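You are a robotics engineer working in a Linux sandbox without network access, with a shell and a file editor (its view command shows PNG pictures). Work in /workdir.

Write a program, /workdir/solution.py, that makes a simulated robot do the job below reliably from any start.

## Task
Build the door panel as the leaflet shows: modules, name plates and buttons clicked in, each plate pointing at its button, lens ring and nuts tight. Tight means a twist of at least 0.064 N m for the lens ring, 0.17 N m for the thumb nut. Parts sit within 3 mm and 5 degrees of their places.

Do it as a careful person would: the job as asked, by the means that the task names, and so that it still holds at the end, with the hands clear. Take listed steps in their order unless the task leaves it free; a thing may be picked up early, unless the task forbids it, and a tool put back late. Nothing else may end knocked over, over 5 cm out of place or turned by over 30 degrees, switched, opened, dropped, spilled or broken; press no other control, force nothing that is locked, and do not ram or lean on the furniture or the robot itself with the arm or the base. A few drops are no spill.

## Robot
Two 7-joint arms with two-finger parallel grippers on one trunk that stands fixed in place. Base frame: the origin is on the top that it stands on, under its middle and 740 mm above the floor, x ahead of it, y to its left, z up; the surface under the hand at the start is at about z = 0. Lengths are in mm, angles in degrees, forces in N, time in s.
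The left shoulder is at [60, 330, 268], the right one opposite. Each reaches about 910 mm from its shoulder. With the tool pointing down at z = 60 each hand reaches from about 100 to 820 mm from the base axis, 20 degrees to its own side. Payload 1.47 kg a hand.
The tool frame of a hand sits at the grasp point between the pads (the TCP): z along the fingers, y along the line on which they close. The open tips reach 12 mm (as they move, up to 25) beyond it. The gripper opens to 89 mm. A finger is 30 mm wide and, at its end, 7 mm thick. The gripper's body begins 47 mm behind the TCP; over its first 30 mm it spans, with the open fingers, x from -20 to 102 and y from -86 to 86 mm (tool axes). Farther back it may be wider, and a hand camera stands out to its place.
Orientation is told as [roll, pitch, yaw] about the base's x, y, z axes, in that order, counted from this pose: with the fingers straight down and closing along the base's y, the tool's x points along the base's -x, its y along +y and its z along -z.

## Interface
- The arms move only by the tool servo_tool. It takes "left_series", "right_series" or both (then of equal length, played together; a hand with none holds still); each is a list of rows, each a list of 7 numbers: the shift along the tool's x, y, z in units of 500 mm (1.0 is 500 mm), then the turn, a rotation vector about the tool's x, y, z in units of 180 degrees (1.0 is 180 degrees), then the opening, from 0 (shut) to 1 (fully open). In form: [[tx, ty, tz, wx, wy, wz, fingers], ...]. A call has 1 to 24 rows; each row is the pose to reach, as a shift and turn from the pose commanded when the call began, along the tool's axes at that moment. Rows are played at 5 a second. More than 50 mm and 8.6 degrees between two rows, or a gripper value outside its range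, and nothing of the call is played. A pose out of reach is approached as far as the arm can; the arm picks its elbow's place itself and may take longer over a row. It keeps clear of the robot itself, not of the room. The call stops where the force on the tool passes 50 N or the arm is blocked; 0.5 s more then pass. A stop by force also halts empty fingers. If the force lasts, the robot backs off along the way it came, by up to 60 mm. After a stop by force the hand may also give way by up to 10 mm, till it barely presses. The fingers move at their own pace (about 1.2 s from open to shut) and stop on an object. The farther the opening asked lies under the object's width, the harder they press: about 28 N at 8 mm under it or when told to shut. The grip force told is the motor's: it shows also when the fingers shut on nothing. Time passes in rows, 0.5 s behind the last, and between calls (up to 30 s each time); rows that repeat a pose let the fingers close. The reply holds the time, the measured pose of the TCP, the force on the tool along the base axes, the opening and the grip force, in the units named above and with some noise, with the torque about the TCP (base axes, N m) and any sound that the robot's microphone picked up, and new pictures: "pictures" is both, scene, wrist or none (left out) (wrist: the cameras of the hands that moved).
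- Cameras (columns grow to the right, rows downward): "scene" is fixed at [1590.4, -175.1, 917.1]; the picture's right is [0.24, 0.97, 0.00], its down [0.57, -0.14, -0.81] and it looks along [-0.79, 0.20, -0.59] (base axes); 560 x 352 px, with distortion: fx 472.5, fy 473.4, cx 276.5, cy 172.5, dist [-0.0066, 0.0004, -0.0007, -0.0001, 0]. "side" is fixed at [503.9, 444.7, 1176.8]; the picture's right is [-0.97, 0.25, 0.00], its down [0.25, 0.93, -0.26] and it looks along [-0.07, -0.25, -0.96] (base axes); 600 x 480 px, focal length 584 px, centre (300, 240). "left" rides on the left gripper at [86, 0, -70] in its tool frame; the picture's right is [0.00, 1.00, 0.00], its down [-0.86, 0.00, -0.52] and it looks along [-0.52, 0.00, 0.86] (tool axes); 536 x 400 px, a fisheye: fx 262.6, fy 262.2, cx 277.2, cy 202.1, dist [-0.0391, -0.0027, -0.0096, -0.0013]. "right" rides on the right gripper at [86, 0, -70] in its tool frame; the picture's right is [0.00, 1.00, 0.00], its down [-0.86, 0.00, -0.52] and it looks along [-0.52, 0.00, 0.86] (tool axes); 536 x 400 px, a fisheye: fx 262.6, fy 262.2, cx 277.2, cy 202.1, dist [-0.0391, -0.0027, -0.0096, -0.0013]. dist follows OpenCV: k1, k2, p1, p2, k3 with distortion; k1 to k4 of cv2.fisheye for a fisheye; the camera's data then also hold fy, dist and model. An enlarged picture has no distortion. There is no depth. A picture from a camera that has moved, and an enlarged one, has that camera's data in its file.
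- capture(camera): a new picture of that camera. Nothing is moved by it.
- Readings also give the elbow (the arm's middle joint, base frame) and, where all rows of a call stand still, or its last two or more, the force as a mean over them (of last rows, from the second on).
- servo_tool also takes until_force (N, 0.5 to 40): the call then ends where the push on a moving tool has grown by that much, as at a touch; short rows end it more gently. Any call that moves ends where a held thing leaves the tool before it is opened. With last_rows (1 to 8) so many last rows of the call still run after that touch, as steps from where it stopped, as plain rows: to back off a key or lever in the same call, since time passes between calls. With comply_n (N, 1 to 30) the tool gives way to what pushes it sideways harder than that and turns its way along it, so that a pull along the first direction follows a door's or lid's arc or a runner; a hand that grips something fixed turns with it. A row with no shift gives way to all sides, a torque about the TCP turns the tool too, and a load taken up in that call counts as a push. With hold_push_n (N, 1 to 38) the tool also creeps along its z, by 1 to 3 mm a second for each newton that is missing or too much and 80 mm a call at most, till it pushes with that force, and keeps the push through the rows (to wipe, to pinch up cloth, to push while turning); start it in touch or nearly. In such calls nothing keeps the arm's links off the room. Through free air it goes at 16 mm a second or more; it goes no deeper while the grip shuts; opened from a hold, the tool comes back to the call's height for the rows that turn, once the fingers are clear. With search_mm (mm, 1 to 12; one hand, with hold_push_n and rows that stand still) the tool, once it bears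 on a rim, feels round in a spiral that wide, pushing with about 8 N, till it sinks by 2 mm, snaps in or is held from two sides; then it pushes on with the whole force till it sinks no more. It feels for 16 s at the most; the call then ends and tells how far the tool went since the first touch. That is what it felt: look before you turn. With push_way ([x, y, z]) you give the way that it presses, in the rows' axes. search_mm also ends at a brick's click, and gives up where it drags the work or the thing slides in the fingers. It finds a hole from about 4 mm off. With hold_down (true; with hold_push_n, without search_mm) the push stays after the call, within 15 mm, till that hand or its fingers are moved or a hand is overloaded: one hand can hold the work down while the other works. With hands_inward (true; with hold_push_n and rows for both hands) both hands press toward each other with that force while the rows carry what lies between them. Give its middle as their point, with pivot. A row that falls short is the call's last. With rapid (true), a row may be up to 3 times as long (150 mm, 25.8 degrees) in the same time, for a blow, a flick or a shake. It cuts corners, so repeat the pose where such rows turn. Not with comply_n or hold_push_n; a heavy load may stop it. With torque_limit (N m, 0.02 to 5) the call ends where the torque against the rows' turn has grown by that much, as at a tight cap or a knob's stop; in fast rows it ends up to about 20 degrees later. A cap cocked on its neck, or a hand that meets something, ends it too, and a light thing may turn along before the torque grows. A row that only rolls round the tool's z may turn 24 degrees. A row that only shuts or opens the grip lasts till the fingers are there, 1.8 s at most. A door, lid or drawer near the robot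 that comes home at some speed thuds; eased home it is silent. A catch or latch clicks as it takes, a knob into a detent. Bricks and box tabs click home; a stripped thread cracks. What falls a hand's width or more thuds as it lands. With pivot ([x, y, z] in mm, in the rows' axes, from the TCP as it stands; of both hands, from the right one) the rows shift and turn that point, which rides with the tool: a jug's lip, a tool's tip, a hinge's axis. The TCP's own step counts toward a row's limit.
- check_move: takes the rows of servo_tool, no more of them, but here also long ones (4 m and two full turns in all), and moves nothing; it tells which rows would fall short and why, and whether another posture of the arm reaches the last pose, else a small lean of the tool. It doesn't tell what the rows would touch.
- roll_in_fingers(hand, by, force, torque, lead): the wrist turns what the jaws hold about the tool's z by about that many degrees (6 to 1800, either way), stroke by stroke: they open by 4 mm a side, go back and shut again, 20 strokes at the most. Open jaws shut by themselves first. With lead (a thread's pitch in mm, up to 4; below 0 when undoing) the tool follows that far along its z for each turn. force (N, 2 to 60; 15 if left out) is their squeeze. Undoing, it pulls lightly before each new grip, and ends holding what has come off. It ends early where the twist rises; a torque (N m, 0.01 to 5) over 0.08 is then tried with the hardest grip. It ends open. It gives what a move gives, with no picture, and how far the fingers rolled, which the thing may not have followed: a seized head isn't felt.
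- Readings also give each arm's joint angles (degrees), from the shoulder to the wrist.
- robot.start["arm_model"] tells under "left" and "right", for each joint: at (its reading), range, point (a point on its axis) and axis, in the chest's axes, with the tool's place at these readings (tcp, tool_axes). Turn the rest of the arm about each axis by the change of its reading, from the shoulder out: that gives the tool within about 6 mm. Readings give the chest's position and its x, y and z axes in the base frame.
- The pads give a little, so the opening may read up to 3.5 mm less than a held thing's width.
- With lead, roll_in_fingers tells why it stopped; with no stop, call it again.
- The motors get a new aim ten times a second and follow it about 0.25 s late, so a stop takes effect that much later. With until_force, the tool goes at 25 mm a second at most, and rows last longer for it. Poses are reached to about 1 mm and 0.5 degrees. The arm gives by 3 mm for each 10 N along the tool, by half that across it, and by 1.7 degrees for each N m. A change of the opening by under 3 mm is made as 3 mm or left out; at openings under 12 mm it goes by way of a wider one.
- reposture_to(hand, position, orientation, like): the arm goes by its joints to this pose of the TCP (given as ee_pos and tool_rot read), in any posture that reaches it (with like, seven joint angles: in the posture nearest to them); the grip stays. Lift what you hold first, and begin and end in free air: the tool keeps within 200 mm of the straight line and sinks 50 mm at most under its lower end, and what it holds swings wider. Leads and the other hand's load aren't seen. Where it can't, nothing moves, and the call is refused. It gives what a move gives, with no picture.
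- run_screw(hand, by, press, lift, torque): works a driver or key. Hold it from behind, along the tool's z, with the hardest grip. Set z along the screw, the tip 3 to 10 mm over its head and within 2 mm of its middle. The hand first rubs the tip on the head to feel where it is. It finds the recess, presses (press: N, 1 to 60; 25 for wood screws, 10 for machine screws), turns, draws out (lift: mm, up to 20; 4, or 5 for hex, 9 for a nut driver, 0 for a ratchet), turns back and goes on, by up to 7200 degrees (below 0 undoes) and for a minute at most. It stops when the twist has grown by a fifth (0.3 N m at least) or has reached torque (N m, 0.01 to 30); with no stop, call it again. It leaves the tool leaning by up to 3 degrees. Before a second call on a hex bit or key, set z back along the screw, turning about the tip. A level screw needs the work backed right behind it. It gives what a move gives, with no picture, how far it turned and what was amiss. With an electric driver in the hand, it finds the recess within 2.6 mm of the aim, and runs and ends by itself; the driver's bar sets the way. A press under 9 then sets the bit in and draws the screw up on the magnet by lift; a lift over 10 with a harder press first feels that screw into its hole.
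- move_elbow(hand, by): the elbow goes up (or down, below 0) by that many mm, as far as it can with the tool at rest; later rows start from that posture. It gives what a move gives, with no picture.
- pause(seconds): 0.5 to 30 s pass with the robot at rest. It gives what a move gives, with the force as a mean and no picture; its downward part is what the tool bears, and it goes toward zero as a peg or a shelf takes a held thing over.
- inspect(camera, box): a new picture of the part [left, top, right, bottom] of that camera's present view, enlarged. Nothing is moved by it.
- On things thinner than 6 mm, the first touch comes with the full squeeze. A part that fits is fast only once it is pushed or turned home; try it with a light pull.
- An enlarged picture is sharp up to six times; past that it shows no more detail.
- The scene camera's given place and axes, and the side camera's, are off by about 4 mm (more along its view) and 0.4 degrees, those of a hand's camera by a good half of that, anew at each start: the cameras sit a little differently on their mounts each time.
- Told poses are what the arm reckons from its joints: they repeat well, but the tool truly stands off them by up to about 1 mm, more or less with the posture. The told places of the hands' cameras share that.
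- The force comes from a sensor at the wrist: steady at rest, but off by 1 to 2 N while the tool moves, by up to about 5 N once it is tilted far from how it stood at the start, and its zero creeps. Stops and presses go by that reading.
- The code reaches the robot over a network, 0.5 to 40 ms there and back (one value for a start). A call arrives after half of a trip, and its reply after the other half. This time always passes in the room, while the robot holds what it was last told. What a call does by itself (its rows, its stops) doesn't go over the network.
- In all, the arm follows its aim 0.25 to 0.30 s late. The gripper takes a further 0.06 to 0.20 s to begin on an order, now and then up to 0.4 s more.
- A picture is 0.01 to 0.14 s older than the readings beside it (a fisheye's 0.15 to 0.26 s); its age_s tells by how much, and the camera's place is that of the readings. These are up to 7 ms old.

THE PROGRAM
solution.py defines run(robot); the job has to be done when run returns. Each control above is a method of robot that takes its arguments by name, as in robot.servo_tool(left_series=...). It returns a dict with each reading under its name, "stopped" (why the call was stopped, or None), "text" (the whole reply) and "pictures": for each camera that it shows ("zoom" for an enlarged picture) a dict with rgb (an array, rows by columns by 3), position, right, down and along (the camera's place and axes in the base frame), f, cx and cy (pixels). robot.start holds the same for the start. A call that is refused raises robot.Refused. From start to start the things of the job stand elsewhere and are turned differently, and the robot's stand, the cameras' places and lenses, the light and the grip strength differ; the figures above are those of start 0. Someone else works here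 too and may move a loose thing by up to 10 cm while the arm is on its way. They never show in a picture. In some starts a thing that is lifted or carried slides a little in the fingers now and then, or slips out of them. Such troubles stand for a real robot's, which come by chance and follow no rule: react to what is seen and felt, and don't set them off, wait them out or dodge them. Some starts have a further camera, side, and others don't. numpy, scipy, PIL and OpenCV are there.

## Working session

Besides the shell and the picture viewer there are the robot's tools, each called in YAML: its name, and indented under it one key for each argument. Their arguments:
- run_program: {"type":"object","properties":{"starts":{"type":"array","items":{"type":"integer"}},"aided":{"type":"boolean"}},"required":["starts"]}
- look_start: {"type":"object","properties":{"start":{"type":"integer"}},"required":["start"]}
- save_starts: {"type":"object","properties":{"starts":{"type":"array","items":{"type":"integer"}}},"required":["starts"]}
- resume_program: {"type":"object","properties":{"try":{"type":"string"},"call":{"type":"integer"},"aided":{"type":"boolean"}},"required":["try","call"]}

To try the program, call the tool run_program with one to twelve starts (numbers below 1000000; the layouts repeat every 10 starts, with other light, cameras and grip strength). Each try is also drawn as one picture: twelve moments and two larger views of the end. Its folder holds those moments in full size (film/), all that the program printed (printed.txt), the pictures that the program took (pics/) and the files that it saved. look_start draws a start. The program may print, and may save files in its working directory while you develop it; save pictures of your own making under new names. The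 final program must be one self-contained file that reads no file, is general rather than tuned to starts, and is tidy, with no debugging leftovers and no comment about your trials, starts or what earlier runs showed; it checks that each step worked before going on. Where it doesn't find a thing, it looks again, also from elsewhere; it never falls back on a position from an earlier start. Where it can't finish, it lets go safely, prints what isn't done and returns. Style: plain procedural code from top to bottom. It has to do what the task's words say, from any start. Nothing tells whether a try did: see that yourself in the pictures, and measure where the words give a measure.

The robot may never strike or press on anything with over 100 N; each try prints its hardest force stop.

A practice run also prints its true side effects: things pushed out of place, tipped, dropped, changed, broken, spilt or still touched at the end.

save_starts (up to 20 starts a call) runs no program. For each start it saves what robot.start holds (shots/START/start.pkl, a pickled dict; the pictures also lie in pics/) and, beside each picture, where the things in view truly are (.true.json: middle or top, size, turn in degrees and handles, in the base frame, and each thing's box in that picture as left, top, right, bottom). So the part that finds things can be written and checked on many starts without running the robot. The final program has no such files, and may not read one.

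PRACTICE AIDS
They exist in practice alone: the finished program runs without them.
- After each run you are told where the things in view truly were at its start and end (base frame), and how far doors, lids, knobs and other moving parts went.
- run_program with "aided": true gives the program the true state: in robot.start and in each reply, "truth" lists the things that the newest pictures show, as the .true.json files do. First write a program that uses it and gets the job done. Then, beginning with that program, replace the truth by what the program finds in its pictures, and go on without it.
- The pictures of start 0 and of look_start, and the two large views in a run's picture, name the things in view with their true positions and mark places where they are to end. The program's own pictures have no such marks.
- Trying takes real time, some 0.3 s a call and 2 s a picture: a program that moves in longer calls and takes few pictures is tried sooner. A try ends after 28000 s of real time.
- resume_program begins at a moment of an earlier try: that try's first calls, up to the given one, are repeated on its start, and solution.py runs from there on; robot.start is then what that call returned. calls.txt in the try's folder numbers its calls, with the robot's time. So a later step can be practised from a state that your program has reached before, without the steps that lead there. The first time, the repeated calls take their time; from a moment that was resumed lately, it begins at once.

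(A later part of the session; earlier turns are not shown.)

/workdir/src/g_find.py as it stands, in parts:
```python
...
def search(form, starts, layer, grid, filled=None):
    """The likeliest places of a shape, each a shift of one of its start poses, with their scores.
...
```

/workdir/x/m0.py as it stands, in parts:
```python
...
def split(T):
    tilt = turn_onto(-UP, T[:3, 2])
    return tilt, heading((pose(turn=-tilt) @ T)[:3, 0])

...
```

```bash
cd /workdir; cat > lg.sh <<'E'
#!/bin/bash
# ./lg.sh RUN_DIR [pattern-from] : compact log (drops routine notes unless ALL=1)
if [ -n "$ALL" ]; then grep -v '^\s*$' $1/printed.txt | cut -c1-${W:-190}; else grep -v -E '^\s*$| (panel|in hand|grip|confirm) -?[0-9]' $1/printed.txt | cut -c1-${W:-190}; fi
E
chmod +x lg.sh; for s in 60 61; do echo "=== $s"; ./lg.sh runs/026_start$s; done
```

```text
=== 60
camera t=257 real=491 right c1.6 w54 tip[-2.   0.  22.3] A[  7 498  50   6   7  -3] B[ 30 509  67  14   4 -75]
   308 touch 0.00 d[0.7 0.2 9.6] r[ 0.  -0.2  0.1] row 12 : TOUCH F[0.5, 1.0, -3.0]
   312 seated 0.57 d[-0.1 -0.   8.2] r[-0.1  0.4  0.1] 
   320 press 1.00 d[-0.3 -0.7  0.9] r[-0.  -0.1 -0.1] heard: snap F[-1.1, 0.0, 18.9]
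speaker t=322 real=552 right c1.2 w54 tip[ 1.8  0.  21.4] A[  3 661  48  -1  -6 -39] B[ 37 495  66 -15  -2 -82]
   340 touch 0.00 d[ 0.1 -0.2  7. ] r[0.  0.1 0. ] row 14 : TOUCH F[1.2, 1.8, -5.7]
   346 seated 0.58 d[0.1 0.1 6.7] r[ 0.6  0.2 -0.4] 
   353 press 0.00 d[ 0.5 -1.6 -5.3] r[0.4 0.  0. ]  F[-3.2, -2.1, 26.5]
   354 press 1.00 d[-0.1  0.7 -0. ] r[0.3 0.  0. ] heard: snap |  row 4 : the force on the tool passed its limit at 53 N (the readings are from after the stop) F[-1.3, -0.3, 3.0]
reader t=355 real=598 right c0.4 w54 tip[ 0.   0.  18.7] A[ 19 599  49   0   0 -61] B[ 42 492  65   0   0 -87]
   372 touch 0.00 d[ 0.5 -0.7  8.7] r[-0.1 -0.   0. ]  row 14 : TOUCH F[0.0, 0.8, 0.4]
   376 seated 0.67 d[ 0.  -0.1  9.2] r[0.7 0.5 0.4] 
   383 press 0.00 d[-0.2 -1.3 -5.7] r[0.7 0.  0.1]  F[-3.0, -1.5, 27.1]
   385 press 1.00 d[-0.1  0.6  0.3] r[ 0.9 -0.1  0.1] heard: snap |  F[-2.8, -2.6, 36.4]
ring t=386 real=645 right c0.9 w29 tip[-0.   0.   3.7] A[ 11 671  37   0   0 -36] B[ 31 507  81   0   0 -76]
   403 touch 0.00 d[0.  0.1 2. ] r[-0.4 -0.2  0. ]  row 8 : TOUCH F[0.4, 0.5, 0.6]
   463 roll 0.00 d[-0.3  0.3 -1.3] r[ 0.4  0.2 52.9]  fingers rolled: 711.0 | strokes: 7 | stopped: TIGHT F[0.2, 0.1, 0.3]
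   476 roll 0.00 d[-0.2  0.4 -1.3] r[ 0.4  0.2 48.5]  fingers rolled: 1.0 | strokes: 2 | stopped: TIGHT F[0.4, 0.2, 0.4]
   478 seated 0.41 d[0.  0.  0.1] r[ 0.1 -0.1  0. ] 
white plate t=478 real=789 right c0.2 w18 tip[ 0.  -3.5  9.1] A[ 80 515  43   1  -1 -80] B[ 47 505  74   0   0  -2]
   498 touch 0.00 d[0.2 0.3 1.5] r[ 0.4 -0.2  0.2]  row 9 : TOUCH F[0.1, 0.2, 0.9]
   502 seated 0.43 d[ 0.1 -0.   1.8] r[0.2 0.3 0.1] 
   508 press 0.00 d[-0.1 -0.1 -0.3] r[-0.2  0.7 -0.1]  F[-1.8, -1.5, 25.1]
   510 press 1.00 d[-0.4  0.1  0.6] r[-0.   0.5  0. ] heard: snap |  F[-1.4, -0.4, 35.0]
yellow plate t=512 real=836 right c0.8 w18 tip[ 0.  -3.5  9.1] A[ 69 497  43   0   0 -24] B[ 50 508  74   0   0  -5]
   530 touch 0.00 d[ 0.1 -0.1  4.2] r[ 0.1 -0.   0.3]  row 7 : TOUCH F[-0.2, 0.0, 0.6]
   538 search 0.00 d[-0.2  1.1  1. ] r[-0.7 -0.4  0.8] since the first touch: [-0.7, -1.5, -3.0] |  row 2 : it sank and bears again, or is held from two sides F[0.5, 0.9, 0.9]
   542 seated 0.48 d[-0.  -0.   2.6] r[ 0.1 -0.1  0.1] 
   548 press 0.00 d[ 0.9  0.4 -0.3] r[0.1 0.4 0.2]  F[-1.3, -1.9, 25.7]
   550 press 1.00 d[0.7 0.1 0.6] r[-0.2  0.3  0.2] heard: snap |  F[-0.2, -1.3, 35.2]
green plate t=552 real=911 right c13.0 w30 tip[0.1 0.  7.9] A[ 85 340  32  13   7 -62] B[ 66 625  40  -7  13  29]
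green plate: the fingers met something on the way to the green plate
green plate t=570 real=936 left c13.0 w30 tip[0.1 0.  7.9] A[-84 323  32 -14  -4 107] B[-19 277  40 -14   4  74]
green plate: the fingers met something on the way to the green plate
green plate t=598 real=966 left c13.3 w30 tip[0.1 0.  7.9] A[-84 323  32 -14  -5 -72] B[-14 473  32 -14  -5 -71]
green plate: the green plate is not where it was
green plate t=630 real=1003 right c14.1 w30 tip[0.1 0.  7.9] A[ 85 340  32  13   7 118] B[ 66 620  40 -15   0 -91]
green plate: the green plate is not where it was
green plate t=678 real=1050 right c15.6 w30 tip[0.1 0.  7.9] A[ 85 340  32  13   7 -62] B[ 66 625  40  -7  13  29]
green plate: the fingers met something on the way to the green plate
green plate t=706 real=1077 left c16.1 w30 tip[0.1 0.  7.9] A[-84 323  32 -14  -4 107] B[-19 277  40 -14   4  74]
green plate: the fingers met something on the way to the green plate
Not done: the fingers met something on the way to the green plate
end 738.4 real 1097 done 6
=== 61
camera t=269 real=467 right c1.6 w54 tip[-12.3   0.   18.7] A[ 14 544  49   0   0 -59] B[ 29 510  65   0   0 -74]
   321 touch 0.00 d[ 0.2 -0.1  5.1] r[ 0.1 -0.5 -0.3]  F[-4.3, -2.8, 8.9]
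   325 seated 0.61 d[0.  0.  4.3] r[ 0.1  0.2 -0.2] 
   334 press 1.00 d[-0.1 -1.9  0.4] r[-0.3  0.1  0.3] heard: snap F[-6.5, -4.6, 29.1]
speaker t=336 real=530 right c0.4 w54 tip[ 0.   0.  18.7] A[  4 441  41   0   0  -3] B[ 37 496  65   0   0  99]
   356 touch 0.00 d[-0.5  0.1  7.5] r[ 0.  -0.3 -0.3] row 13 : TOUCH F[2.3, 1.2, -5.7]
   361 seated 0.56 d[-0.1 -0.   7.5] r[-0.2 -0.6 -0.2] 
   368 press 0.00 d[ 0.   1.  -4.2] r[-0.6 -0.1 -0. ]  F[-1.5, -1.1, 23.8]
   369 press 1.00 d[-0.1 -1.  -0.2] r[-0.2  0.  -0. ] heard: snap |  row 3 : the force on the tool passed its limit at 50 N (the readings are from after the stop) F[-1.2, -1.1, 2.0]
reader t=370 real=576 right c0.4 w54 tip[ 0.   0.  18.7] A[ 20 618  49   0   0  11] B[ 42 492  65   0   0 -87]
   391 touch 0.00 d[ 0.6 -0.5  8.2] r[-0.1 -0.1  0. ]  row 16 : TOUCH F[0.2, -0.5, 0.1]
   394 seated 0.72 d[-0.1 -0.1  9.1] r[ 0.7  0.1 -0.3] 
   402 press 0.00 d[-0.1 -1.3 -5.4] r[ 0.7  0.1 -0. ]  F[-0.6, -1.2, 25.1]
   403 press 1.00 d[-0.4  2.3 -0.4] r[-0.   0.1 -0. ] heard: snap |  row 2 : the force on the tool passed its limit at 52 N (the readings are from after the stop) F[-1.3, -1.7, 2.7]
ring t=404 real=623 right c1.6 w29 tip[-0.   0.   3.7] A[ 10 651  37   0   0 -75] B[ 31 507  81   0   0 -76]
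   424 touch 0.00 d[-0.2 -0.2  1.9] r[-0.1  0.1 -0.1]  row 9 : TOUCH F[0.1, -0.4, 0.1]
   484 roll 0.00 d[-1.1  0.2 -1.4] r[ 0.8  0.6 49.7]  fingers rolled: 711.0 | strokes: 7 | stopped: TIGHT F[0.1, -0.7, 0.0]
   496 roll 0.00 d[-1.1  0.3 -1.4] r[ 0.8  0.6 44.1]  fingers rolled: 1.0 | strokes: 2 | stopped: TIGHT F[0.2, -0.4, 0.1]
   499 seated 0.52 d[-0.1  0.1  0.2] r[-0.1 -0.1  0. ] 
white plate t=499 real=769 right c7.6 w15 tip[ 3.1 -3.5  7.5] A[ 89 538  38   0   0  56] B[ 62 607  45   0   0 -97]
   refused: right 31 (row 17: the arm would meet the other arm; short by 11.0 mm and 3.0 degrees; no clear [ 45.  13. -14. 116.   3.  51.  30.] [ 74.  21.  17. 110.  -8.  50. -51.] [ 89. 538
   refused: right 31 (row 17: the arm would meet the other arm; short by 11.0 mm and 3.0 degrees; no clear [ 45.  13. -14. 116.   3.  51.  30.] [ 74.  21.  17. 110.  -8.  50. -51.] [ 89. 538
   refused: right 35 (row 17: the arm would meet the other arm; short by 14.0 mm and 4.0 degrees; no clear [ 45.  13. -14. 116.   3.  51.  30.] [ 73.  21.  18. 110.  -8.  50. -51.] [ 89. 538
   refused: right 35 (row 17: the arm would meet the other arm; short by 14.0 mm and 4.0 degrees; no clear [ 45.  13. -14. 116.   3.  51.  30.] [ 73.  21.  18. 110.  -8.  50. -51.] [ 89. 538
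   refused: right 20 (row 16: the arm would meet the other arm; short by 18.0 mm and 5.0 degrees; another  [ 45.  13. -14. 116.   3.  51.  30.] [ 72.  -5.  17. 124.   2.  61. -58.] [ 89. 440
   refused: right 23 (row 18: the arm would meet the other arm; short by 16.0 mm and 5.0 degrees; another  [ 45.  13. -14. 116.   3.  51.  30.] [ 74.  -5.  15. 124.   2.  61. -57.] [ 89. 440
   refused: right 23 (row 18: the arm would meet the other arm; short by 16.0 mm and 5.0 degrees; another  [ 45.  13. -14. 116.   3.  51.  30.] [ 74.  -5.  15. 124.   2.  61. -57.] [ 89. 440
   refused: right 24 (row 19: the arm would meet the other arm; short by 12.0 mm and 4.0 degrees; another  [ 45.  13. -14. 116.   3.  51.  30.] [ 75.  -5.  14. 124.   1.  61. -57.] [ 89. 440
   refused: right 24 (row 19: the arm would meet the other arm; short by 12.0 mm and 4.0 degrees; another  [ 45.  13. -14. 116.   3.  51.  30.] [ 75.  -5.  14. 124.   1.  61. -57.] [ 89. 440
   refused: right 26 (row 19: the arm would meet the other arm; short by 12.0 mm and 4.0 degrees; another  [ 45.  13. -14. 116.   3.  51.  30.] [ 75.  -5.  14. 124.   1.  61. -57.] [ 89. 440
   refused: right 26 (row 19: the arm would meet the other arm; short by 12.0 mm and 4.0 degrees; another  [ 45.  13. -14. 116.   3.  51.  30.] [ 75.  -5.  14. 124.   1.  61. -57.] [ 89. 440
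   refused: right 4 (row 2: the arm would meet the other arm; short by 28.0 mm and 0.0 degrees; no clear  [ 74.  -5.  15. 124.   1.  61. -57.] [ 76.  21.  15. 110.  -7.  50. -52.] [ 89. 538.
   refused: right 7 (row 2: the arm would meet the other arm; short by 8.0 mm and 0.0 degrees; no clear p [ 74.  -5.  15. 124.   1.  61. -57.] [ 76.  21.  15. 110.  -7.  50. -52.] [ 89. 538.
   refused: right 7 (row 2: the arm would meet the other arm; short by 8.0 mm and 0.0 degrees; no clear p [ 74.  -5.  15. 124.   1.  61. -57.] [ 76.  21.  15. 110.  -7.  50. -52.] [ 89. 538.
   refused: right 8 (row 2: the arm would meet the other arm; short by 12.0 mm and 0.0 degrees; no clear  [ 74.  -5.  15. 124.   1.  61. -57.] [ 76.  21.  15. 110.  -7.  50. -52.] [ 89. 538.
   refused: right 8 (row 2: the arm would meet the other arm; short by 12.0 mm and 0.0 degrees; no clear  [ 74.  -5.  15. 124.   1.  61. -57.] [ 76.  21.  15. 110.  -7.  50. -52.] [ 89. 538.
   refused: right 9 (row 3: the arm would meet the other arm; short by 8.0 mm and 0.0 degrees; no clear p [ 74.  -5.  15. 124.   1.  61. -57.] [ 76.  21.  15. 110.  -7.  50. -52.] [ 89. 538.
   refused: right 9 (row 3: the arm would meet the other arm; short by 8.0 mm and 0.0 degrees; no clear p [ 74.  -5.  15. 124.   1.  61. -57.] [ 76.  21.  15. 110.  -7.  50. -52.] [ 89. 538.
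   refused: right 12 (row 5: the arm would meet the other arm; short by 20.0 mm and 0.0 degrees; no clear  [ 74.  -5.  15. 124.   1.  61. -57.] [ 76.  21.  15. 110.  -7.  50. -52.] [ 89. 538
   refused: right 12 (row 5: the arm would meet the other arm; short by 20.0 mm and 0.0 degrees; no clear  [ 74.  -5.  15. 124.   1.  61. -57.] [ 76.  21.  15. 110.  -7.  50. -52.] [ 89. 538
   refused: right 16 (row 7: the arm would meet the other arm; short by 19.0 mm and 0.0 degrees; no clear  [ 74.  -5.  15. 124.   1.  61. -57.] [ 75.  21.  15. 110.  -7.  50. -51.] [ 89. 538
   refused: right 16 (row 7: the arm would meet the other arm; short by 19.0 mm and 0.0 degrees; no clear  [ 74.  -5.  15. 124.   1.  61. -57.] [ 75.  21.  15. 110.  -7.  50. -51.] [ 89. 538
   refused: right 19 (row 12: the arm would meet the other arm; short by 13.0 mm and 1.0 degrees; no clear [ 42.  -5. -11. 124.  -1.  61. -55.] [ 74.  21.  17. 110.  -8.  50. -51.] [ 89. 538
   refused: right 19 (row 12: the arm would meet the other arm; short by 13.0 mm and 1.0 degrees; no clear [ 42.  -5. -11. 124.  -1.  61. -55.] [ 74.  21.  17. 110.  -8.  50. -51.] [ 89. 538
   refused: right 22 (row 14: the arm would meet the other arm; short by 22.0 mm and 2.0 degrees; no clear [ 42.  -5. -11. 124.  -1.  61. -55.] [ 74.  21.  17. 110.  -8.  50. -51.] [ 89. 538
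   refused: right 22 (row 14: the arm would meet the other arm; short by 22.0 mm and 2.0 degrees; no clear [ 42.  -5. -11. 124.  -1.  61. -55.] [ 74.  21.  17. 110.  -8.  50. -51.] [ 89. 538
   refused: right 26 (row 16: the arm would meet the other arm; short by 36.0 mm and 4.0 degrees; no clear [ 42.  -5. -11. 124.  -1.  61. -55.] [ 75.  21.  16. 110.  -7.  50. -51.] [ 89. 538
   refused: right 26 (row 16: the arm would meet the other arm; short by 36.0 mm and 4.0 degrees; no clear [ 42.  -5. -11. 124.  -1.  61. -55.] [ 75.  21.  16. 110.  -7.  50. -51.] [ 89. 538
   refused: right 21 (row 14: the arm would meet the other arm; short by 42.0 mm and 4.0 degrees; no clear [ 36.   4. -16.  97.   1.  79. -57.] [ 75.  21.  16. 110.  -7.  50. -51.] [ 89. 538
   refused: right 21 (row 14: the arm would meet the other arm; short by 42.0 mm and 4.0 degrees; no clear [ 36.   4. -16.  97.   1.  79. -57.] [ 75.  21.  16. 110.  -7.  50. -51.] [ 89. 538
   refused: right 22 (row 14: the arm would meet the other arm; short by 21.0 mm and 2.0 degrees; no clear [ 36.   4. -16.  97.   1.  79. -57.] [ 75.  21.  16. 110.  -7.  50. -51.] [ 89. 538
   refused: right 22 (row 14: the arm would meet the other arm; short by 21.0 mm and 2.0 degrees; no clear [ 36.   4. -16.  97.   1.  79. -57.] [ 75.  21.  16. 110.  -7.  50. -51.] [ 89. 538
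   refused: right 24 (row 16: the arm would meet the other arm; short by 24.0 mm and 3.0 degrees; no clear [ 36.   4. -16.  97.   1.  79. -57.] [ 75.  21.  15. 110.  -7.  50. -51.] [ 89. 538
   refused: right 24 (row 16: the arm would meet the other arm; short by 24.0 mm and 3.0 degrees; no clear [ 36.   4. -16.  97.   1.  79. -57.] [ 75.  21.  15. 110.  -7.  50. -51.] [ 89. 538
   refused: right 26 (row 16: the arm would meet the other arm; short by 31.0 mm and 3.0 degrees; no clear [ 36.   4. -16.  97.   1.  79. -57.] [ 78.  20.  12. 110.  -6.  50. -52.] [ 89. 538
   refused: right 26 (row 16: the arm would meet the other arm; short by 31.0 mm and 3.0 degrees; no clear [ 36.   4. -16.  97.   1.  79. -57.] [ 78.  20.  12. 110.  -6.  50. -52.] [ 89. 538
white plate: the right hand finds no free way
white plate t=518 real=804 right c8.1 w15 tip[ 3.1 -3.5  7.5] A[  89  538   38    0    0 -124] B[ 62 607  45   0   0  83]
   refused: right 16 (row 14: the arm would meet the other arm; short by 40.0 mm and 6.0 degrees; no clear [ 36.   4. -16.  97.   1.  79. -57.] [ 86.  20.   3. 110.  -2.  50. 125.] [  89.  5
   refused: right 21 (row 15: the arm would meet the other arm; short by 39.0 mm and 7.0 degrees; no clear [ 36.   4. -16.  97.   1.  79. -57.] [ 83.  20.   7. 110.  -3.  50. 126.] [  89.  5
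   refused: right 21 (row 15: the arm would meet the other arm; short by 39.0 mm and 7.0 degrees; no clear [ 36.   4. -16.  97.   1.  79. -57.] [ 83.  20.   7. 110.  -3.  50. 126.] [  89.  5
   refused: right 22 (row 15: the arm would meet the other arm; short by 24.0 mm and 4.0 degrees; no clear [ 36.   4. -16.  97.   1.  79. -57.] [ 83.  20.   7. 110.  -3.  50. 126.] [  89.  5
   refused: right 22 (row 15: the arm would meet the other arm; short by 24.0 mm and 4.0 degrees; no clear [ 36.   4. -16.  97.   1.  79. -57.] [ 83.  20.   7. 110.  -3.  50. 126.] [  89.  5
   refused: right 24 (row 16: the arm would meet the other arm; short by 9.0 mm and 2.0 degrees; no clear  [ 36.   4. -16.  97.   1.  79. -57.] [ 86.  20.   4. 110.  -2.  50. 125.] [  89.  5
   refused: right 24 (row 16: the arm would meet the other arm; short by 9.0 mm and 2.0 degrees; no clear  [ 36.   4. -16.  97.   1.  79. -57.] [ 86.  20.   4. 110.  -2.  50. 125.] [  89.  5
   refused: right 26 (row 17: the arm would meet the other arm; short by 19.0 mm and 3.0 degrees; no clear [ 36.   4. -16.  97.   1.  79. -57.] [ 94.  20.  -5. 110.   2.  50. 122.] [  89.  5
   refused: right 26 (row 17: the arm would meet the other arm; short by 19.0 mm and 3.0 degrees; no clear [ 36.   4. -16.  97.   1.  79. -57.] [ 94.  20.  -5. 110.   2.  50. 122.] [  89.  5
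   refused: right 4 (row 2: the arm would meet the other arm; short by 24.0 mm and 0.0 degrees; no clear  [ 74.  -6.  15. 124.   2.  61. 122.] [ 76.  21.  15. 110.  -7.  50. 128.] [  89.  53
   refused: right 7 (row 2: the arm would meet the other arm; short by 8.0 mm and 0.0 degrees; no clear p [109.  -6. -19. 124.  -2.  61. 125.] [106.  21. -19. 110.   9.  50. 118.] [  89.  53
< truncated lines 117-195 >
... (row 17: the arm would meet the other arm; short by 9.0 mm and 2.0 degrees; no clear  [ 50.   5. -32.  97.   3.  79.  32.] [ 84.  20.   6. 110.  -3.  50. -54.] [ 89. 538
   refused: right 22 (row 18: the arm would meet the other arm; short by 5.0 mm and 2.0 degrees; another p [ 50.   5. -32.  97.   3.  79.  32.] [ 86.  -5.   3. 124.   0.  61. -56.] [ 89. 440
   refused: right 4 (row 2: the arm would meet the other arm; short by 28.0 mm and 0.0 degrees; no clear  [ 88.  -5.   2. 124.   0.  61. -56.] [ 88.  20.   2. 110.  -1.  50. -56.] [ 89. 538.
   refused: right 7 (row 2: the arm would meet the other arm; short by 8.0 mm and 0.0 degrees; no clear p [ 88.  -5.   2. 124.   0.  61. -56.] [ 88.  20.   2. 110.  -1.  50. -56.] [ 89. 538.
   refused: right 7 (row 2: the arm would meet the other arm; short by 8.0 mm and 0.0 degrees; no clear p [ 88.  -5.   2. 124.   0.  61. -56.] [ 88.  20.   2. 110.  -1.  50. -56.] [ 89. 538.
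   refused: right 8 (row 2: the arm would meet the other arm; short by 12.0 mm and 0.0 degrees; no clear  [ 88.  -5.   2. 124.   0.  61. -56.] [ 88.  20.   2. 110.  -1.  50. -56.] [ 89. 538.
   refused: right 8 (row 2: the arm would meet the other arm; short by 12.0 mm and 0.0 degrees; no clear  [ 88.  -5.   2. 124.   0.  61. -56.] [ 88.  20.   2. 110.  -1.  50. -56.] [ 89. 538.
   refused: right 9 (row 3: the arm would meet the other arm; short by 8.0 mm and 0.0 degrees; no clear p [ 88.  -5.   2. 124.   0.  61. -56.] [ 88.  20.   2. 110.  -1.  50. -56.] [ 89. 538.
   refused: right 9 (row 3: the arm would meet the other arm; short by 8.0 mm and 0.0 degrees; no clear p [ 88.  -5.   2. 124.   0.  61. -56.] [ 88.  20.   2. 110.  -1.  50. -56.] [ 89. 538.
   refused: right 12 (row 5: the arm would meet the other arm; short by 20.0 mm and 0.0 degrees; no clear  [ 88.  -5.   2. 124.   0.  61. -56.] [ 88.  20.   2. 110.  -1.  50. -56.] [ 89. 538
   refused: right 12 (row 5: the arm would meet the other arm; short by 20.0 mm and 0.0 degrees; no clear  [ 88.  -5.   2. 124.   0.  61. -56.] [ 88.  20.   2. 110.  -1.  50. -56.] [ 89. 538
   refused: right 16 (row 7: the arm would meet the other arm; short by 20.0 mm and 0.0 degrees; no clear  [ 88.  -5.   2. 124.   0.  61. -56.] [ 88.  20.   2. 110.  -1.  50. -56.] [ 89. 538
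   refused: right 16 (row 7: the arm would meet the other arm; short by 20.0 mm and 0.0 degrees; no clear  [ 88.  -5.   2. 124.   0.  61. -56.] [ 88.  20.   2. 110.  -1.  50. -56.] [ 89. 538
   refused: right 21 (row 14: the arm would meet the other arm; short by 10.0 mm and 1.0 degrees; no clear [ 57.  -5. -35. 123.  -4.  62. -54.] [ 91.  20.  -2. 110.   1.  50. -57.] [ 89. 538
   refused: right 21 (row 14: the arm would meet the other arm; short by 10.0 mm and 1.0 degrees; no clear [ 57.  -5. -35. 123.  -4.  62. -54.] [ 91.  20.  -2. 110.   1.  50. -57.] [ 89. 538
   refused: right 24 (row 16: the arm would meet the other arm; short by 23.0 mm and 2.0 degrees; no clear [ 57.  -5. -35. 123.  -4.  62. -54.] [ 91.  20.  -2. 110.   1.  50. -57.] [ 89. 538
   refused: right 24 (row 16: the arm would meet the other arm; short by 23.0 mm and 2.0 degrees; no clear [ 57.  -5. -35. 123.  -4.  62. -54.] [ 91.  20.  -2. 110.   1.  50. -57.] [ 89. 538
   refused: right 28 (row 16: the arm would meet the other arm; short by 35.0 mm and 4.0 degrees; no clear [ 57.  -5. -35. 123.  -4.  62. -54.] [ 93.  20.  -4. 110.   2.  50. -57.] [ 89. 538
   refused: right 28 (row 16: the arm would meet the other arm; short by 35.0 mm and 4.0 degrees; no clear [ 57.  -5. -35. 123.  -4.  62. -54.] [ 93.  20.  -4. 110.   2.  50. -57.] [ 89. 538
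   refused: right 21 (row 14: the arm would meet the other arm; short by 42.0 mm and 4.0 degrees; no clear [ 54.   5. -36.  97.   3.  79. -58.] [ 91.  20.  -2. 110.   1.  50. -57.] [ 89. 538
   refused: right 21 (row 14: the arm would meet the other arm; short by 42.0 mm and 4.0 degrees; no clear [ 54.   5. -36.  97.   3.  79. -58.] [ 91.  20.  -2. 110.   1.  50. -57.] [ 89. 538
   refused: right 22 (row 14: the arm would meet the other arm; short by 23.0 mm and 2.0 degrees; no clear [ 54.   5. -36.  97.   3.  79. -58.] [ 91.  20.  -2. 110.   1.  50. -57.] [ 89. 538
   refused: right 22 (row 14: the arm would meet the other arm; short by 23.0 mm and 2.0 degrees; no clear [ 54.   5. -36.  97.   3.  79. -58.] [ 91.  20.  -2. 110.   1.  50. -57.] [ 89. 538
   refused: right 24 (row 16: the arm would meet the other arm; short by 23.0 mm and 2.0 degrees; no clear [ 54.   5. -36.  97.   3.  79. -58.] [ 92.  20.  -3. 110.   1.  50. -57.] [ 89. 538
   refused: right 24 (row 16: the arm would meet the other arm; short by 23.0 mm and 2.0 degrees; no clear [ 54.   5. -36.  97.   3.  79. -58.] [ 92.  20.  -3. 110.   1.  50. -57.] [ 89. 538
   refused: right 26 (row 16: the arm would meet the other arm; short by 31.0 mm and 3.0 degrees; no clear [ 54.   5. -36.  97.   3.  79. -58.] [ 96.  20.  -7. 110.   3.  50. -58.] [ 89. 538
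   refused: right 26 (row 16: the arm would meet the other arm; short by 31.0 mm and 3.0 degrees; no clear [ 54.   5. -36.  97.   3.  79. -58.] [ 96.  20.  -7. 110.   3.  50. -58.] [ 89. 538
white plate: the right hand finds no free way
white plate t=575 real=924 right c10.6 w30 tip[-0.8  0.   7.3] A[ 90 534  33  -8 -12 145] B[  61  605   40   14   -4 -106]
   refused: right 22 (row 19: the arm would meet the other arm; short by 23.0 mm and 5.0 degrees; no clear [ -2.   4.  23.  98.  -2.  79. -55.] [  42.   22.   53.  123.  -43.   39. -111.] [ 
   refused: right 15 (row 13: the arm would meet the other arm; short by 5.0 mm and 1.0 degrees; no clear  [  -3.   -5.   23.  124.    2.   61. -147.] [  46.   20.   49.  123.  -41.   38. -1
   refused: right 19 (row 13: the arm would meet the other arm; short by 5.0 mm and 1.0 degrees; no clear  [ -25.   -7.   44.  124.    5.   61. -149.] [  38.   25.   58.  122.  -48.   41. -1
   refused: right 19 (row 13: the arm would meet the other arm; short by 5.0 mm and 1.0 degrees; no clear  [ -25.   -7.   44.  124.    5.   61. -149.] [  38.   25.   58.  122.  -48.   41. -1
   refused: right 16 (row 14: the arm would meet the other arm; short by 32.0 mm and 3.0 degrees; no clear [ -22.    6.   45.   97.   -4.   79. -142.] [  38.   24.   58.  122.  -48.   41. -1
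white plate: the right hand finds no free way
white plate t=605 real=954 right c11.5 w15 tip[ 1.6 11.5  7.5] A[  89  539   33   25  -17 -124] B[ 53 711  33 -22 -20 132]
   refused: right 29 (row 24: the arm would meet the other arm; short by 13.0 mm and 4.0 degrees; no clear [ -22.    6.   45.   97.   -4.   79. -142.] [ 35.  22.  48. 126.  24.  29.  93.] [ 
   refused: right 35 (row 19: the arm would meet the other arm; short by 28.0 mm and 10.0 degrees; no clea [ -22.    6.   45.   97.   -4.   79. -142.] [ 26.  26.  57. 126.  13.  27. 101.] [ 
   refused: right 35 (row 19: the arm would meet the other arm; short by 28.0 mm and 10.0 degrees; no clea [ -22.    6.   45.   97.   -4.   79. -142.] [ 26.  26.  57. 126.  13.  27. 101.] [ 
   refused: right 36 (row 19: the arm would meet the other arm; short by 19.0 mm and 6.0 degrees; no clear [ -22.    6.   45.   97.   -4.   79. -142.] [ 26.  26.  57. 126.  13.  27. 101.] [ 
   refused: right 36 (row 19: the arm would meet the other arm; short by 19.0 mm and 6.0 degrees; no clear [ -22.    6.   45.   97.   -4.   79. -142.] [ 26.  26.  57. 126.  13.  27. 101.] [ 
   refused: right 38 (row 19: the arm would meet the other arm; short by 27.0 mm and 10.0 degrees; no clea [ -22.    6.   45.   97.   -4.   79. -142.] [ 27.  25.  56. 126.  15.  27. 100.] [ 
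   refused: right 38 (row 19: the arm would meet the other arm; short by 27.0 mm and 10.0 degrees; no clea [ -22.    6.   45.   97.   -4.   79. -142.] [ 27.  25.  56. 126.  15.  27. 100.] [ 
   refused: right 40 (row 20: the arm would meet the other arm; short by 31.0 mm and 0.0 degrees; no clear [ -22.    6.   45.   97.   -4.   79. -142.] [ 32.  23.  51. 126.  21.  28.  96.] [ 
   refused: right 40 (row 20: the arm would meet the other arm; short by 31.0 mm and 0.0 degrees; no clear [ -22.    6.   45.   97.   -4.   79. -142.] [ 32.  23.  51. 126.  21.  28.  96.] [ 
   refused: right 5 (row 5: the arm would meet the other arm; short by 20.0 mm and 4.0 degrees; no clear  [ 71.  -5.  17. 124.   2.  61. 121.] [ 65.  16.  17. 124.  42.  35.  81.] [  88.  53
   refused: right 9 (row 4: the arm would meet the other arm; short by 15.0 mm and 5.0 degrees; no clear  [ 71.  -5.  17. 124.   2.  61. 121.] [ 68.  16.  14. 124.  43.  35.  81.] [  88.  53
   refused: right 9 (row 4: the arm would meet the other arm; short by 15.0 mm and 5.0 degrees; no clear  [ 71.  -5.  17. 124.   2.  61. 121.] [ 68.  16.  14. 124.  43.  35.  81.] [  88.  53
   refused: right 10 (row 4: the arm would meet the other arm; short by 13.0 mm and 5.0 degrees; no clear  [ 71.  -5.  17. 124.   2.  61. 121.] [ 69.  16.  13. 124.  43.  35.  80.] [  88.  5
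   refused: right 10 (row 4: the arm would meet the other arm; short by 13.0 mm and 5.0 degrees; no clear  [ 71.  -5.  17. 124.   2.  61. 121.] [ 69.  16.  13. 124.  43.  35.  80.] [  88.  5
   refused: right 12 (row 5: the arm would meet the other arm; short by 11.0 mm and 4.0 degrees; no clear  [ 71.  -5.  17. 124.   2.  61. 121.] [ 69.  16.  12. 124.  44.  35.  80.] [  88.  5
   refused: right 12 (row 5: the arm would meet the other arm; short by 11.0 mm and 4.0 degrees; no clear  [ 71.  -5.  17. 124.   2.  61. 121.] [ 69.  16.  12. 124.  44.  35.  80.] [  88.  5
   refused: right 14 (row 6: the arm would meet the other arm; short by 9.0 mm and 3.0 degrees; no clear p [ 71.  -5.  17. 124.   2.  61. 121.] [ 69.  16.  13. 124.  44.  35.  80.] [  88.  5
   refused: right 14 (row 6: the arm would meet the other arm; short by 9.0 mm and 3.0 degrees; no clear p [ 71.  -5.  17. 124.   2.  61. 121.] [ 69.  16.  13. 124.  44.  35.  80.] [  88.  5
   refused: right 18 (row 10: the arm would meet the other arm; short by 13.0 mm and 5.0 degrees; no clear [ 71.  -5.  17. 124.   2.  61. 121.] [ 68.  16.  14. 124.  43.  35.  81.] [  88.  5
   refused: right 18 (row 10: the arm would meet the other arm; short by 13.0 mm and 5.0 degrees; no clear [ 71.  -5.  17. 124.   2.  61. 121.] [ 68.  16.  14. 124.  43.  35.  81.] [  88.  5
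   refused: right 22 (row 15: the arm would meet the other arm; short by 41.0 mm and 0.0 degrees; no clear [ 71.  -5.  17. 124.   2.  61. 121.] [ 64.  16.  18. 124.  42.  35.  82.] [  88.  5
   refused: right 22 (row 15: the arm would meet the other arm; short by 41.0 mm and 0.0 degrees; no clear [ 71.  -5.  17. 124.   2.  61. 121.] [ 64.  16.  18. 124.  42.  35.  82.] [  88.  5
   refused: right 15 (row 15: the arm would meet the other arm; short by 13.0 mm and 2.0 degrees; no clear [ 33.  -5. -13. 124.  -1.  62. 124.] [ 61.  16.  21. 124.  41.  34.  82.] [  88.  5
   refused: right 19 (row 16: the arm would meet the other arm; short by 45.0 mm and 5.0 degrees; no clear [ 33.  -5. -13. 124.  -1.  62. 124.] [ 64.  16.  18. 124.  42.  35.  82.] [  88.  5
   refused: right 19 (row 16: the arm would meet the other arm; short by 45.0 mm and 5.0 degrees; no clear [ 33.  -5. -13. 124.  -1.  62. 124.] [ 64.  16.  18. 124.  42.  35.  82.] [  88.  5
   refused: right 20 (row 15: the arm would meet the other arm; short by 13.0 mm and 2.0 degrees; no clear [ 33.  -5. -13. 124.  -1.  62. 124.] [ 65.  16.  17. 124.  42.  35.  81.] [  88.  5
   refused: right 20 (row 15: the arm would meet the other arm; short by 13.0 mm and 2.0 degrees; no clear [ 33.  -5. -13. 124.  -1.  62. 124.] [ 65.  16.  17. 124.  42.  35.  81.] [  88.  5
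   refused: right 22 (row 16: the arm would meet the other arm; short by 21.0 mm and 2.0 degrees; no clear [ 33.  -5. -13. 124.  -1.  62. 124.] [ 65.  16.  17. 124.  42.  35.  81.] [  88.  5
   refused: right 22 (row 16: the arm would meet the other arm; short by 21.0 mm and 2.0 degrees; no clear [ 33.  -5. -13. 124.  -1.  62. 124.] [ 65.  16.  17. 124.  42.  35.  81.] [  88.  5
   refused: right 24 (row 17: the arm would meet the other arm; short by 10.0 mm and 1.0 degrees; no clear [ 33.  -5. -13. 124.  -1.  62. 124.] [ 64.  16.  17. 124.  42.  35.  81.] [  88.  5
   refused: right 24 (row 17: the arm would meet the other arm; short by 10.0 mm and 1.0 degrees; no clear [ 33.  -5. -13. 124.  -1.  62. 124.] [ 64.  16.  17. 124.  42.  35.  81.] [  88.  5
   refused: right 28 (row 17: the arm would meet the other arm; short by 19.0 mm and 2.0 degrees; no clear [ 33.  -5. -13. 124.  -1.  62. 124.] [ 64.  16.  18. 124.  41.  34.  82.] [  88.  5
   refused: right 28 (row 17: the arm would meet the other arm; short by 19.0 mm and 2.0 degrees; no clear [ 33.  -5. -13. 124.  -1.  62. 124.] [ 64.  16.  18. 124.  41.  34.  82.] [  88.  5
   refused: right 32 (row 19: the arm would meet the other arm; short by 44.0 mm and 0.0 degrees; no clear [ 33.  -5. -13. 124.  -1.  62. 124.] [ 64.  16.  18. 124.  42.  35.  82.] [  88.  5
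   refused: right 32 (row 19: the arm would meet the other arm; short by 44.0 mm and 0.0 degrees; no clear [ 33.  -5. -13. 124.  -1.  62. 124.] [ 64.  16.  18. 124.  42.  35.  82.] [  88.  5
   refused: right 16 (row 16: the arm would meet the other arm; short by 17.0 mm and 2.0 degrees; no clear [ 32.   4. -12.  97.   1.  79. 122.] [ 59.  16.  23. 124.  40.  34.  83.] [  88.  5
   refused: right 21 (row 15: the arm would meet the other arm; short by 17.0 mm and 2.0 degrees; no clear [ 32.   4. -12.  97.   1.  79. 122.] [ 62.  16.  19. 124.  41.  34.  82.] [  88.  5
   refused: right 21 (row 15: the arm would meet the other arm; short by 17.0 mm and 2.0 degrees; no clear [ 32.   4. -12.  97.   1.  79. 122.] [ 62.  16.  19. 124.  41.  34.  82.] [  88.  5
   refused: right 22 (row 15: the arm would meet the other arm; short by 10.0 mm and 1.0 degrees; no clear [ 32.   4. -12.  97.   1.  79. 122.] [ 62.  16.  19. 124.  41.  34.  82.] [  88.  5
   refused: right 22 (row 15: the arm would meet the other arm; short by 10.0 mm and 1.0 degrees; no clear [ 32.   4. -12.  97.   1.  79. 122.] [ 62.  16.  19. 124.  41.  34.  82.] [  88.  5
   refused: right 24 (row 17: the arm would meet the other arm; short by 41.0 mm and 5.0 degrees; no clear [ 32.   4. -12.  97.   1.  79. 122.] [ 62.  16.  19. 124.  41.  34.  82.] [  88.  5
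   refused: right 24 (row 17: the arm would meet the other arm; short by 41.0 mm and 5.0 degrees; no clear [ 32.   4. -12.  97.   1.  79. 122.] [ 62.  16.  19. 124.  41.  34.  82.] [  88.  5
   refused: right 26 (row 18: the arm would meet the other arm; short by 33.0 mm and 0.0 degrees; no clear [ 32.   4. -12.  97.   1.  79. 122.] [ 62.  16.  19. 124.  41.  34.  82.] [  88.  5
   refused: right 26 (row 18: the arm would meet the other arm; short by 33.0 mm and 0.0 degrees; no clear [ 32.   4. -12.  97.   1.  79. 122.] [ 62.  16.  19. 124.  41.  34.  82.] [  88.  5
white plate: the right hand finds no free way
Not done: the right hand finds no free way
end 637.2 real 997 done 4
```

```bash
cd /workdir; cat > lg.py <<'E'
#!/usr/bin/env python3
# ./lg.py RUN_DIR [t0 [t1]] : compact log; with times, all notes in that span
import sys,re
L=[l.rstrip() for l in open(sys.argv[1]+'/printed.txt') if l.strip()]; a=[float(x) for x in sys.argv[2:]]+[1e9]; t=0; ref=0; out=[]
for l in L:
    m=re.match(r'\s+(\d+) (\D+?) (-?[\d.]+) d\[(.*?)\]',l) or re.search(r' t=(\d+)',l)
    if m: t=float(m[1])
    if len(a)>1 and not a[0]<=t<=a[1]: continue
    if l.startswith('   refused'):
        ref+=1
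        if ref==1: out.append(l[:125])
        continue
    if ref>1: out.append(f'   (+{ref-1} refused)')
    ref=0
    if len(a)==1 and m and m.lastindex==4:
        d=[float(x) for x in m[4].split()]; k=m[2]; v=float(m[3]); lat=(d[0]**2+d[1]**2)**.5
        if k=='confirm' and v>.4 and lat<2.5 or k=='grip' and abs(v)<2.5 or k=='in hand' and v>.33 and lat<1.3 and abs(d[2])<1.5 or k=='panel' and v>.15 or k=='seated' and v>.3 and lat<1 or k=='touch' or k=='press' and 'limit' not in l or k=='roll' and 'TIGHT' not in l: continue
        if k=='search': out[-1]+=' +S' if 'it sank' in l else ' +S?'+l[l.find('d['):][:16]; continue
        if k=='roll': out[-1]+=' R'+re.search(r'rolled: (\S+)',l)[1]; continue
        if k=='press': out[-1]+=' LIM'+re.search(r'limit at (\d+)',l)[1]; continue
    out.append(re.sub(r' real=\d+| tip\[.*?\]','',re.sub(r'(?<=\S) +',' ',l))[:170])
print('\n'.join(out[:150]))
E
chmod +x lg.py; rm lg.sh; for s in 63 64; do echo "=== $s"; ./lg.py runs/026_start$s | head -60; done
```

```text
=== 63
camera t=240 right c1.6 w54 A[ 5 504 49 0 0 -30] B[ 28 462 64 0 0 -73]
speaker t=304 right c1.1 w54 A[ -5 527 45 15 -12 48] B[ 36 447 64 0 0 -81]
reader t=339 right c1.0 w54 A[ 21 627 49 0 0 -17] B[ 41 442 64 0 0 -86]
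ring t=371 right c1.8 w29 A[ 12 626 37 0 0 -37] B[ 29 458 81 0 0 -74]
   379 grip -10.30 d[-0.1 -0.3 -0.1] r[-0.2 0.1 -0.1]
ring: the fingers did not close on the ring
ring t=398 right c0.3 w29 A[ 11 555 37 0 0 4] B[ 29 458 81 0 0 -74] R712.0 R1.0
white plate t=493 right c7.3 w15 A[ 91 489 38 0 0 53] B[ 67 596 46 0 0 98]
   refused: right 20 (row 17: the arm would meet the other arm; short by 17.0 mm and 5.0 degrees; no clear [ 51.   4. -21. 12
   (+23 refused)
white plate: the right hand finds no free way
white plate t=512 right c8.0 w15 A[ 91 489 38 0 0 -127] B[ 67 594 46 0 0 -41]
   refused: right 24 (row 7: the arm would meet the other arm; short by 4.0 mm and 6.0 degrees; no clear p [ -4.  27. 104. 12
   (+9 refused)
white plate: the right hand finds no free way
white plate t=536 right c9.8 w30 A[ 92 480 32 0 0 -38] B[ 66 591 40 0 0 49]
   refused: right 22 (row 19: the arm would meet the other arm; short by 4.0 mm and 1.0 degrees; another p [ 41.   5. -22.  9
   (+8 refused)
   refused: right 9 (row 1: the arm would meet the other arm; short by 24.0 mm and 6.0 degrees; another p [ 89.  12.   3. 125
   (+25 refused)
white plate t=588 right c11.6 w30 A[ 65 585 38 34 -29 50] B[ 64 589 41 42 -15 -109]
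white plate t=626 left c1.9 w18 A[-23 269 43 -14 6 68] B[-46 452 74 -15 0 91] +S
yellow plate t=672 right c0.8 w18 A[ 72 452 43 0 0 -26] B[ 51 458 74 0 0 -6] +S
green plate t=712 right c0.8 w18 A[ 78 481 43 0 0 -33] B[ 55 463 74 0 0 -10] +S
button t=748 right c0.8 w16 A[ 80 531 41 0 0 -104] B[ 47 421 72 0 0 8]
   refused: right 10 (row 10: the arm would meet the other arm; short by 19.0 mm and 6.0 degrees; no clear [ 39.   7.  16. 12
   (+43 refused)
button: the right hand finds no free way
button t=763 right c0.8 w16 A[ 80 529 41 0 0 -64] B[ 47 421 72 0 0 8]
   refused: right 14 (row 14: the arm would meet the other arm; short by 14.0 mm and 2.0 degrees; no clear [ 20.   4.   0.  9
   (+39 refused)
button: the right hand finds no free way
button t=781 right c0.8 w16 A[ 79 527 41 0 0 -24] B[ 47 421 72 0 0 8]
   refused: right 14 (row 14: the arm would meet the other arm; short by 19.0 mm and 3.0 degrees; no clear [18.  4.  2. 97. -
   (+39 refused)
button: the right hand finds no free way
button t=799 right c0.8 w16 A[ 79 527 41 0 0 16] B[ 47 421 72 0 0 8]
   refused: right 14 (row 14: the arm would meet the other arm; short by 9.0 mm and 2.0 degrees; no clear  [16.  4.  4. 97. -
   (+37 refused)
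button: the right hand finds no free way
button t=811 right c0.8 w16 A[ 79 529 41 0 0 56] B[ 47 421 72 0 0 8]
   refused: right 14 (row 13: the arm would meet the other arm; short by 8.0 mm and 1.0 degrees; no clear  [ 16.   4.   4.  9
   (+39 refused)
button: the right hand finds no free way
button t=828 right c0.8 w16 A[ 79 530 41 0 0 96] B[ 47 421 72 0 0 8]
   refused: right 14 (row 14: the arm would meet the other arm; short by 4.0 mm and 1.0 degrees; no clear  [ 16.   4.   5.  9
   (+39 refused)
button: the right hand finds no free way
Not done: the right hand finds no free way
end 849.8 real 1360 done 7
=== 64
camera t=224 right c1.6 w54 A[ 3 529 48 0 0 28] B[ 22 479 64 0 0 -67] +S
speaker t=292 right c2.5 w54 A[-14 440 43 13 8 -57] B[ 30 456 66 -14 -4 105]
   301 grip -10.30 d[-0.4 -0.5 -0.2] r[-0. -0.2 -0.1]
speaker: the fingers did not close on the speaker
speaker t=318 right c2.2 w54 A[-18 512 43 -12 -9 -55] B[ 30 456 66 -14 -4 -75] LIM71
reader t=355 right c0.7 w54 A[ 17 614 49 0 0 82] B[ 35 448 65 0 0 -80]
ring t=393 right c2.6 w29 A[ 9 656 37 0 0 -74] B[ 23 474 81 0 0 -68]
   reposture REFUSED right [ 135. -26. -107.] [23. 8. 0.] True 127.0 R715.0 R1.0
white plate t=486 right c5.0 w18 A[ 90 412 35 0 0 39] B[ 40 466 74 0 0 5] +S
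yellow plate t=530 right c0.8 w18 A[ 65 431 43 0 0 -20] B[ 45 455 74 0 0 0] +S
green plate t=569 right c0.8 w18 A[ 73 456 43 0 0 -28] B[ 49 456 74 0 0 -4] +S
button t=608 right c0.8 w16 A[ 78 539 41 0 0 57] B[ 40 422 72 0 0 -5]
   refused: right 12 (row 11: the arm would meet the other arm; short by 4.0 mm and 1.0 degrees; no clear  [ 65.   6. -16. 13
   (+9 refused)
button: the right hand finds no free way
button t=621 right c0.8 w16 A[ 78 541 41 0 0 97] B[ 40 422 72 0 0 -5]
   refused: right 14 (row 14: the arm would meet the other arm; short by 8.0 mm and 1.0 degrees; no clear  [ 43.   5. -24.  9
   (+39 refused)
button: the right hand finds no free way
button t=637 right c0.8 w16 A[ 79 541 41 0 0 -104] B[ 40 422 72 0 0 -5]
   refused: right 19 (row 19: the arm would meet the other arm; short by 32.0 mm and 8.0 degrees; no clear [ 36.   4. -17.  9
   (+39 refused)
button: the right hand finds no free way
button t=655 right c0.8 w16 A[ 79 539 41 0 0 -64] B[ 40 422 72 0 0 -5]
   refused: right 14 (row 14: the arm would meet the other arm; short by 16.0 mm and 3.0 degrees; no clear [ 29.   4.  -9.  9
   (+39 refused)
button: the right hand finds no free way
button t=671 right c0.8 w16 A[ 79 538 41 0 0 -24] B[ 40 422 72 0 0 -5]
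   refused: right 14 (row 14: the arm would meet the other arm; short by 24.0 mm and 4.0 degrees; no clear [24.  4. -5. 97.  
   (+39 refused)
button: the right hand finds no free way
button t=688 right c0.8 w16 A[ 79 538 41 0 0 16] B[ 40 422 72 0 0 -5]
   refused: right 14 (row 14: the arm would meet the other arm; short by 14.0 mm and 2.0 degrees; no clear [21.  4. -2. 97.  
   (+37 refused)
button: the right hand finds no free way
Not done: the right hand finds no free way
end 702.2 real 1186 done 7
```

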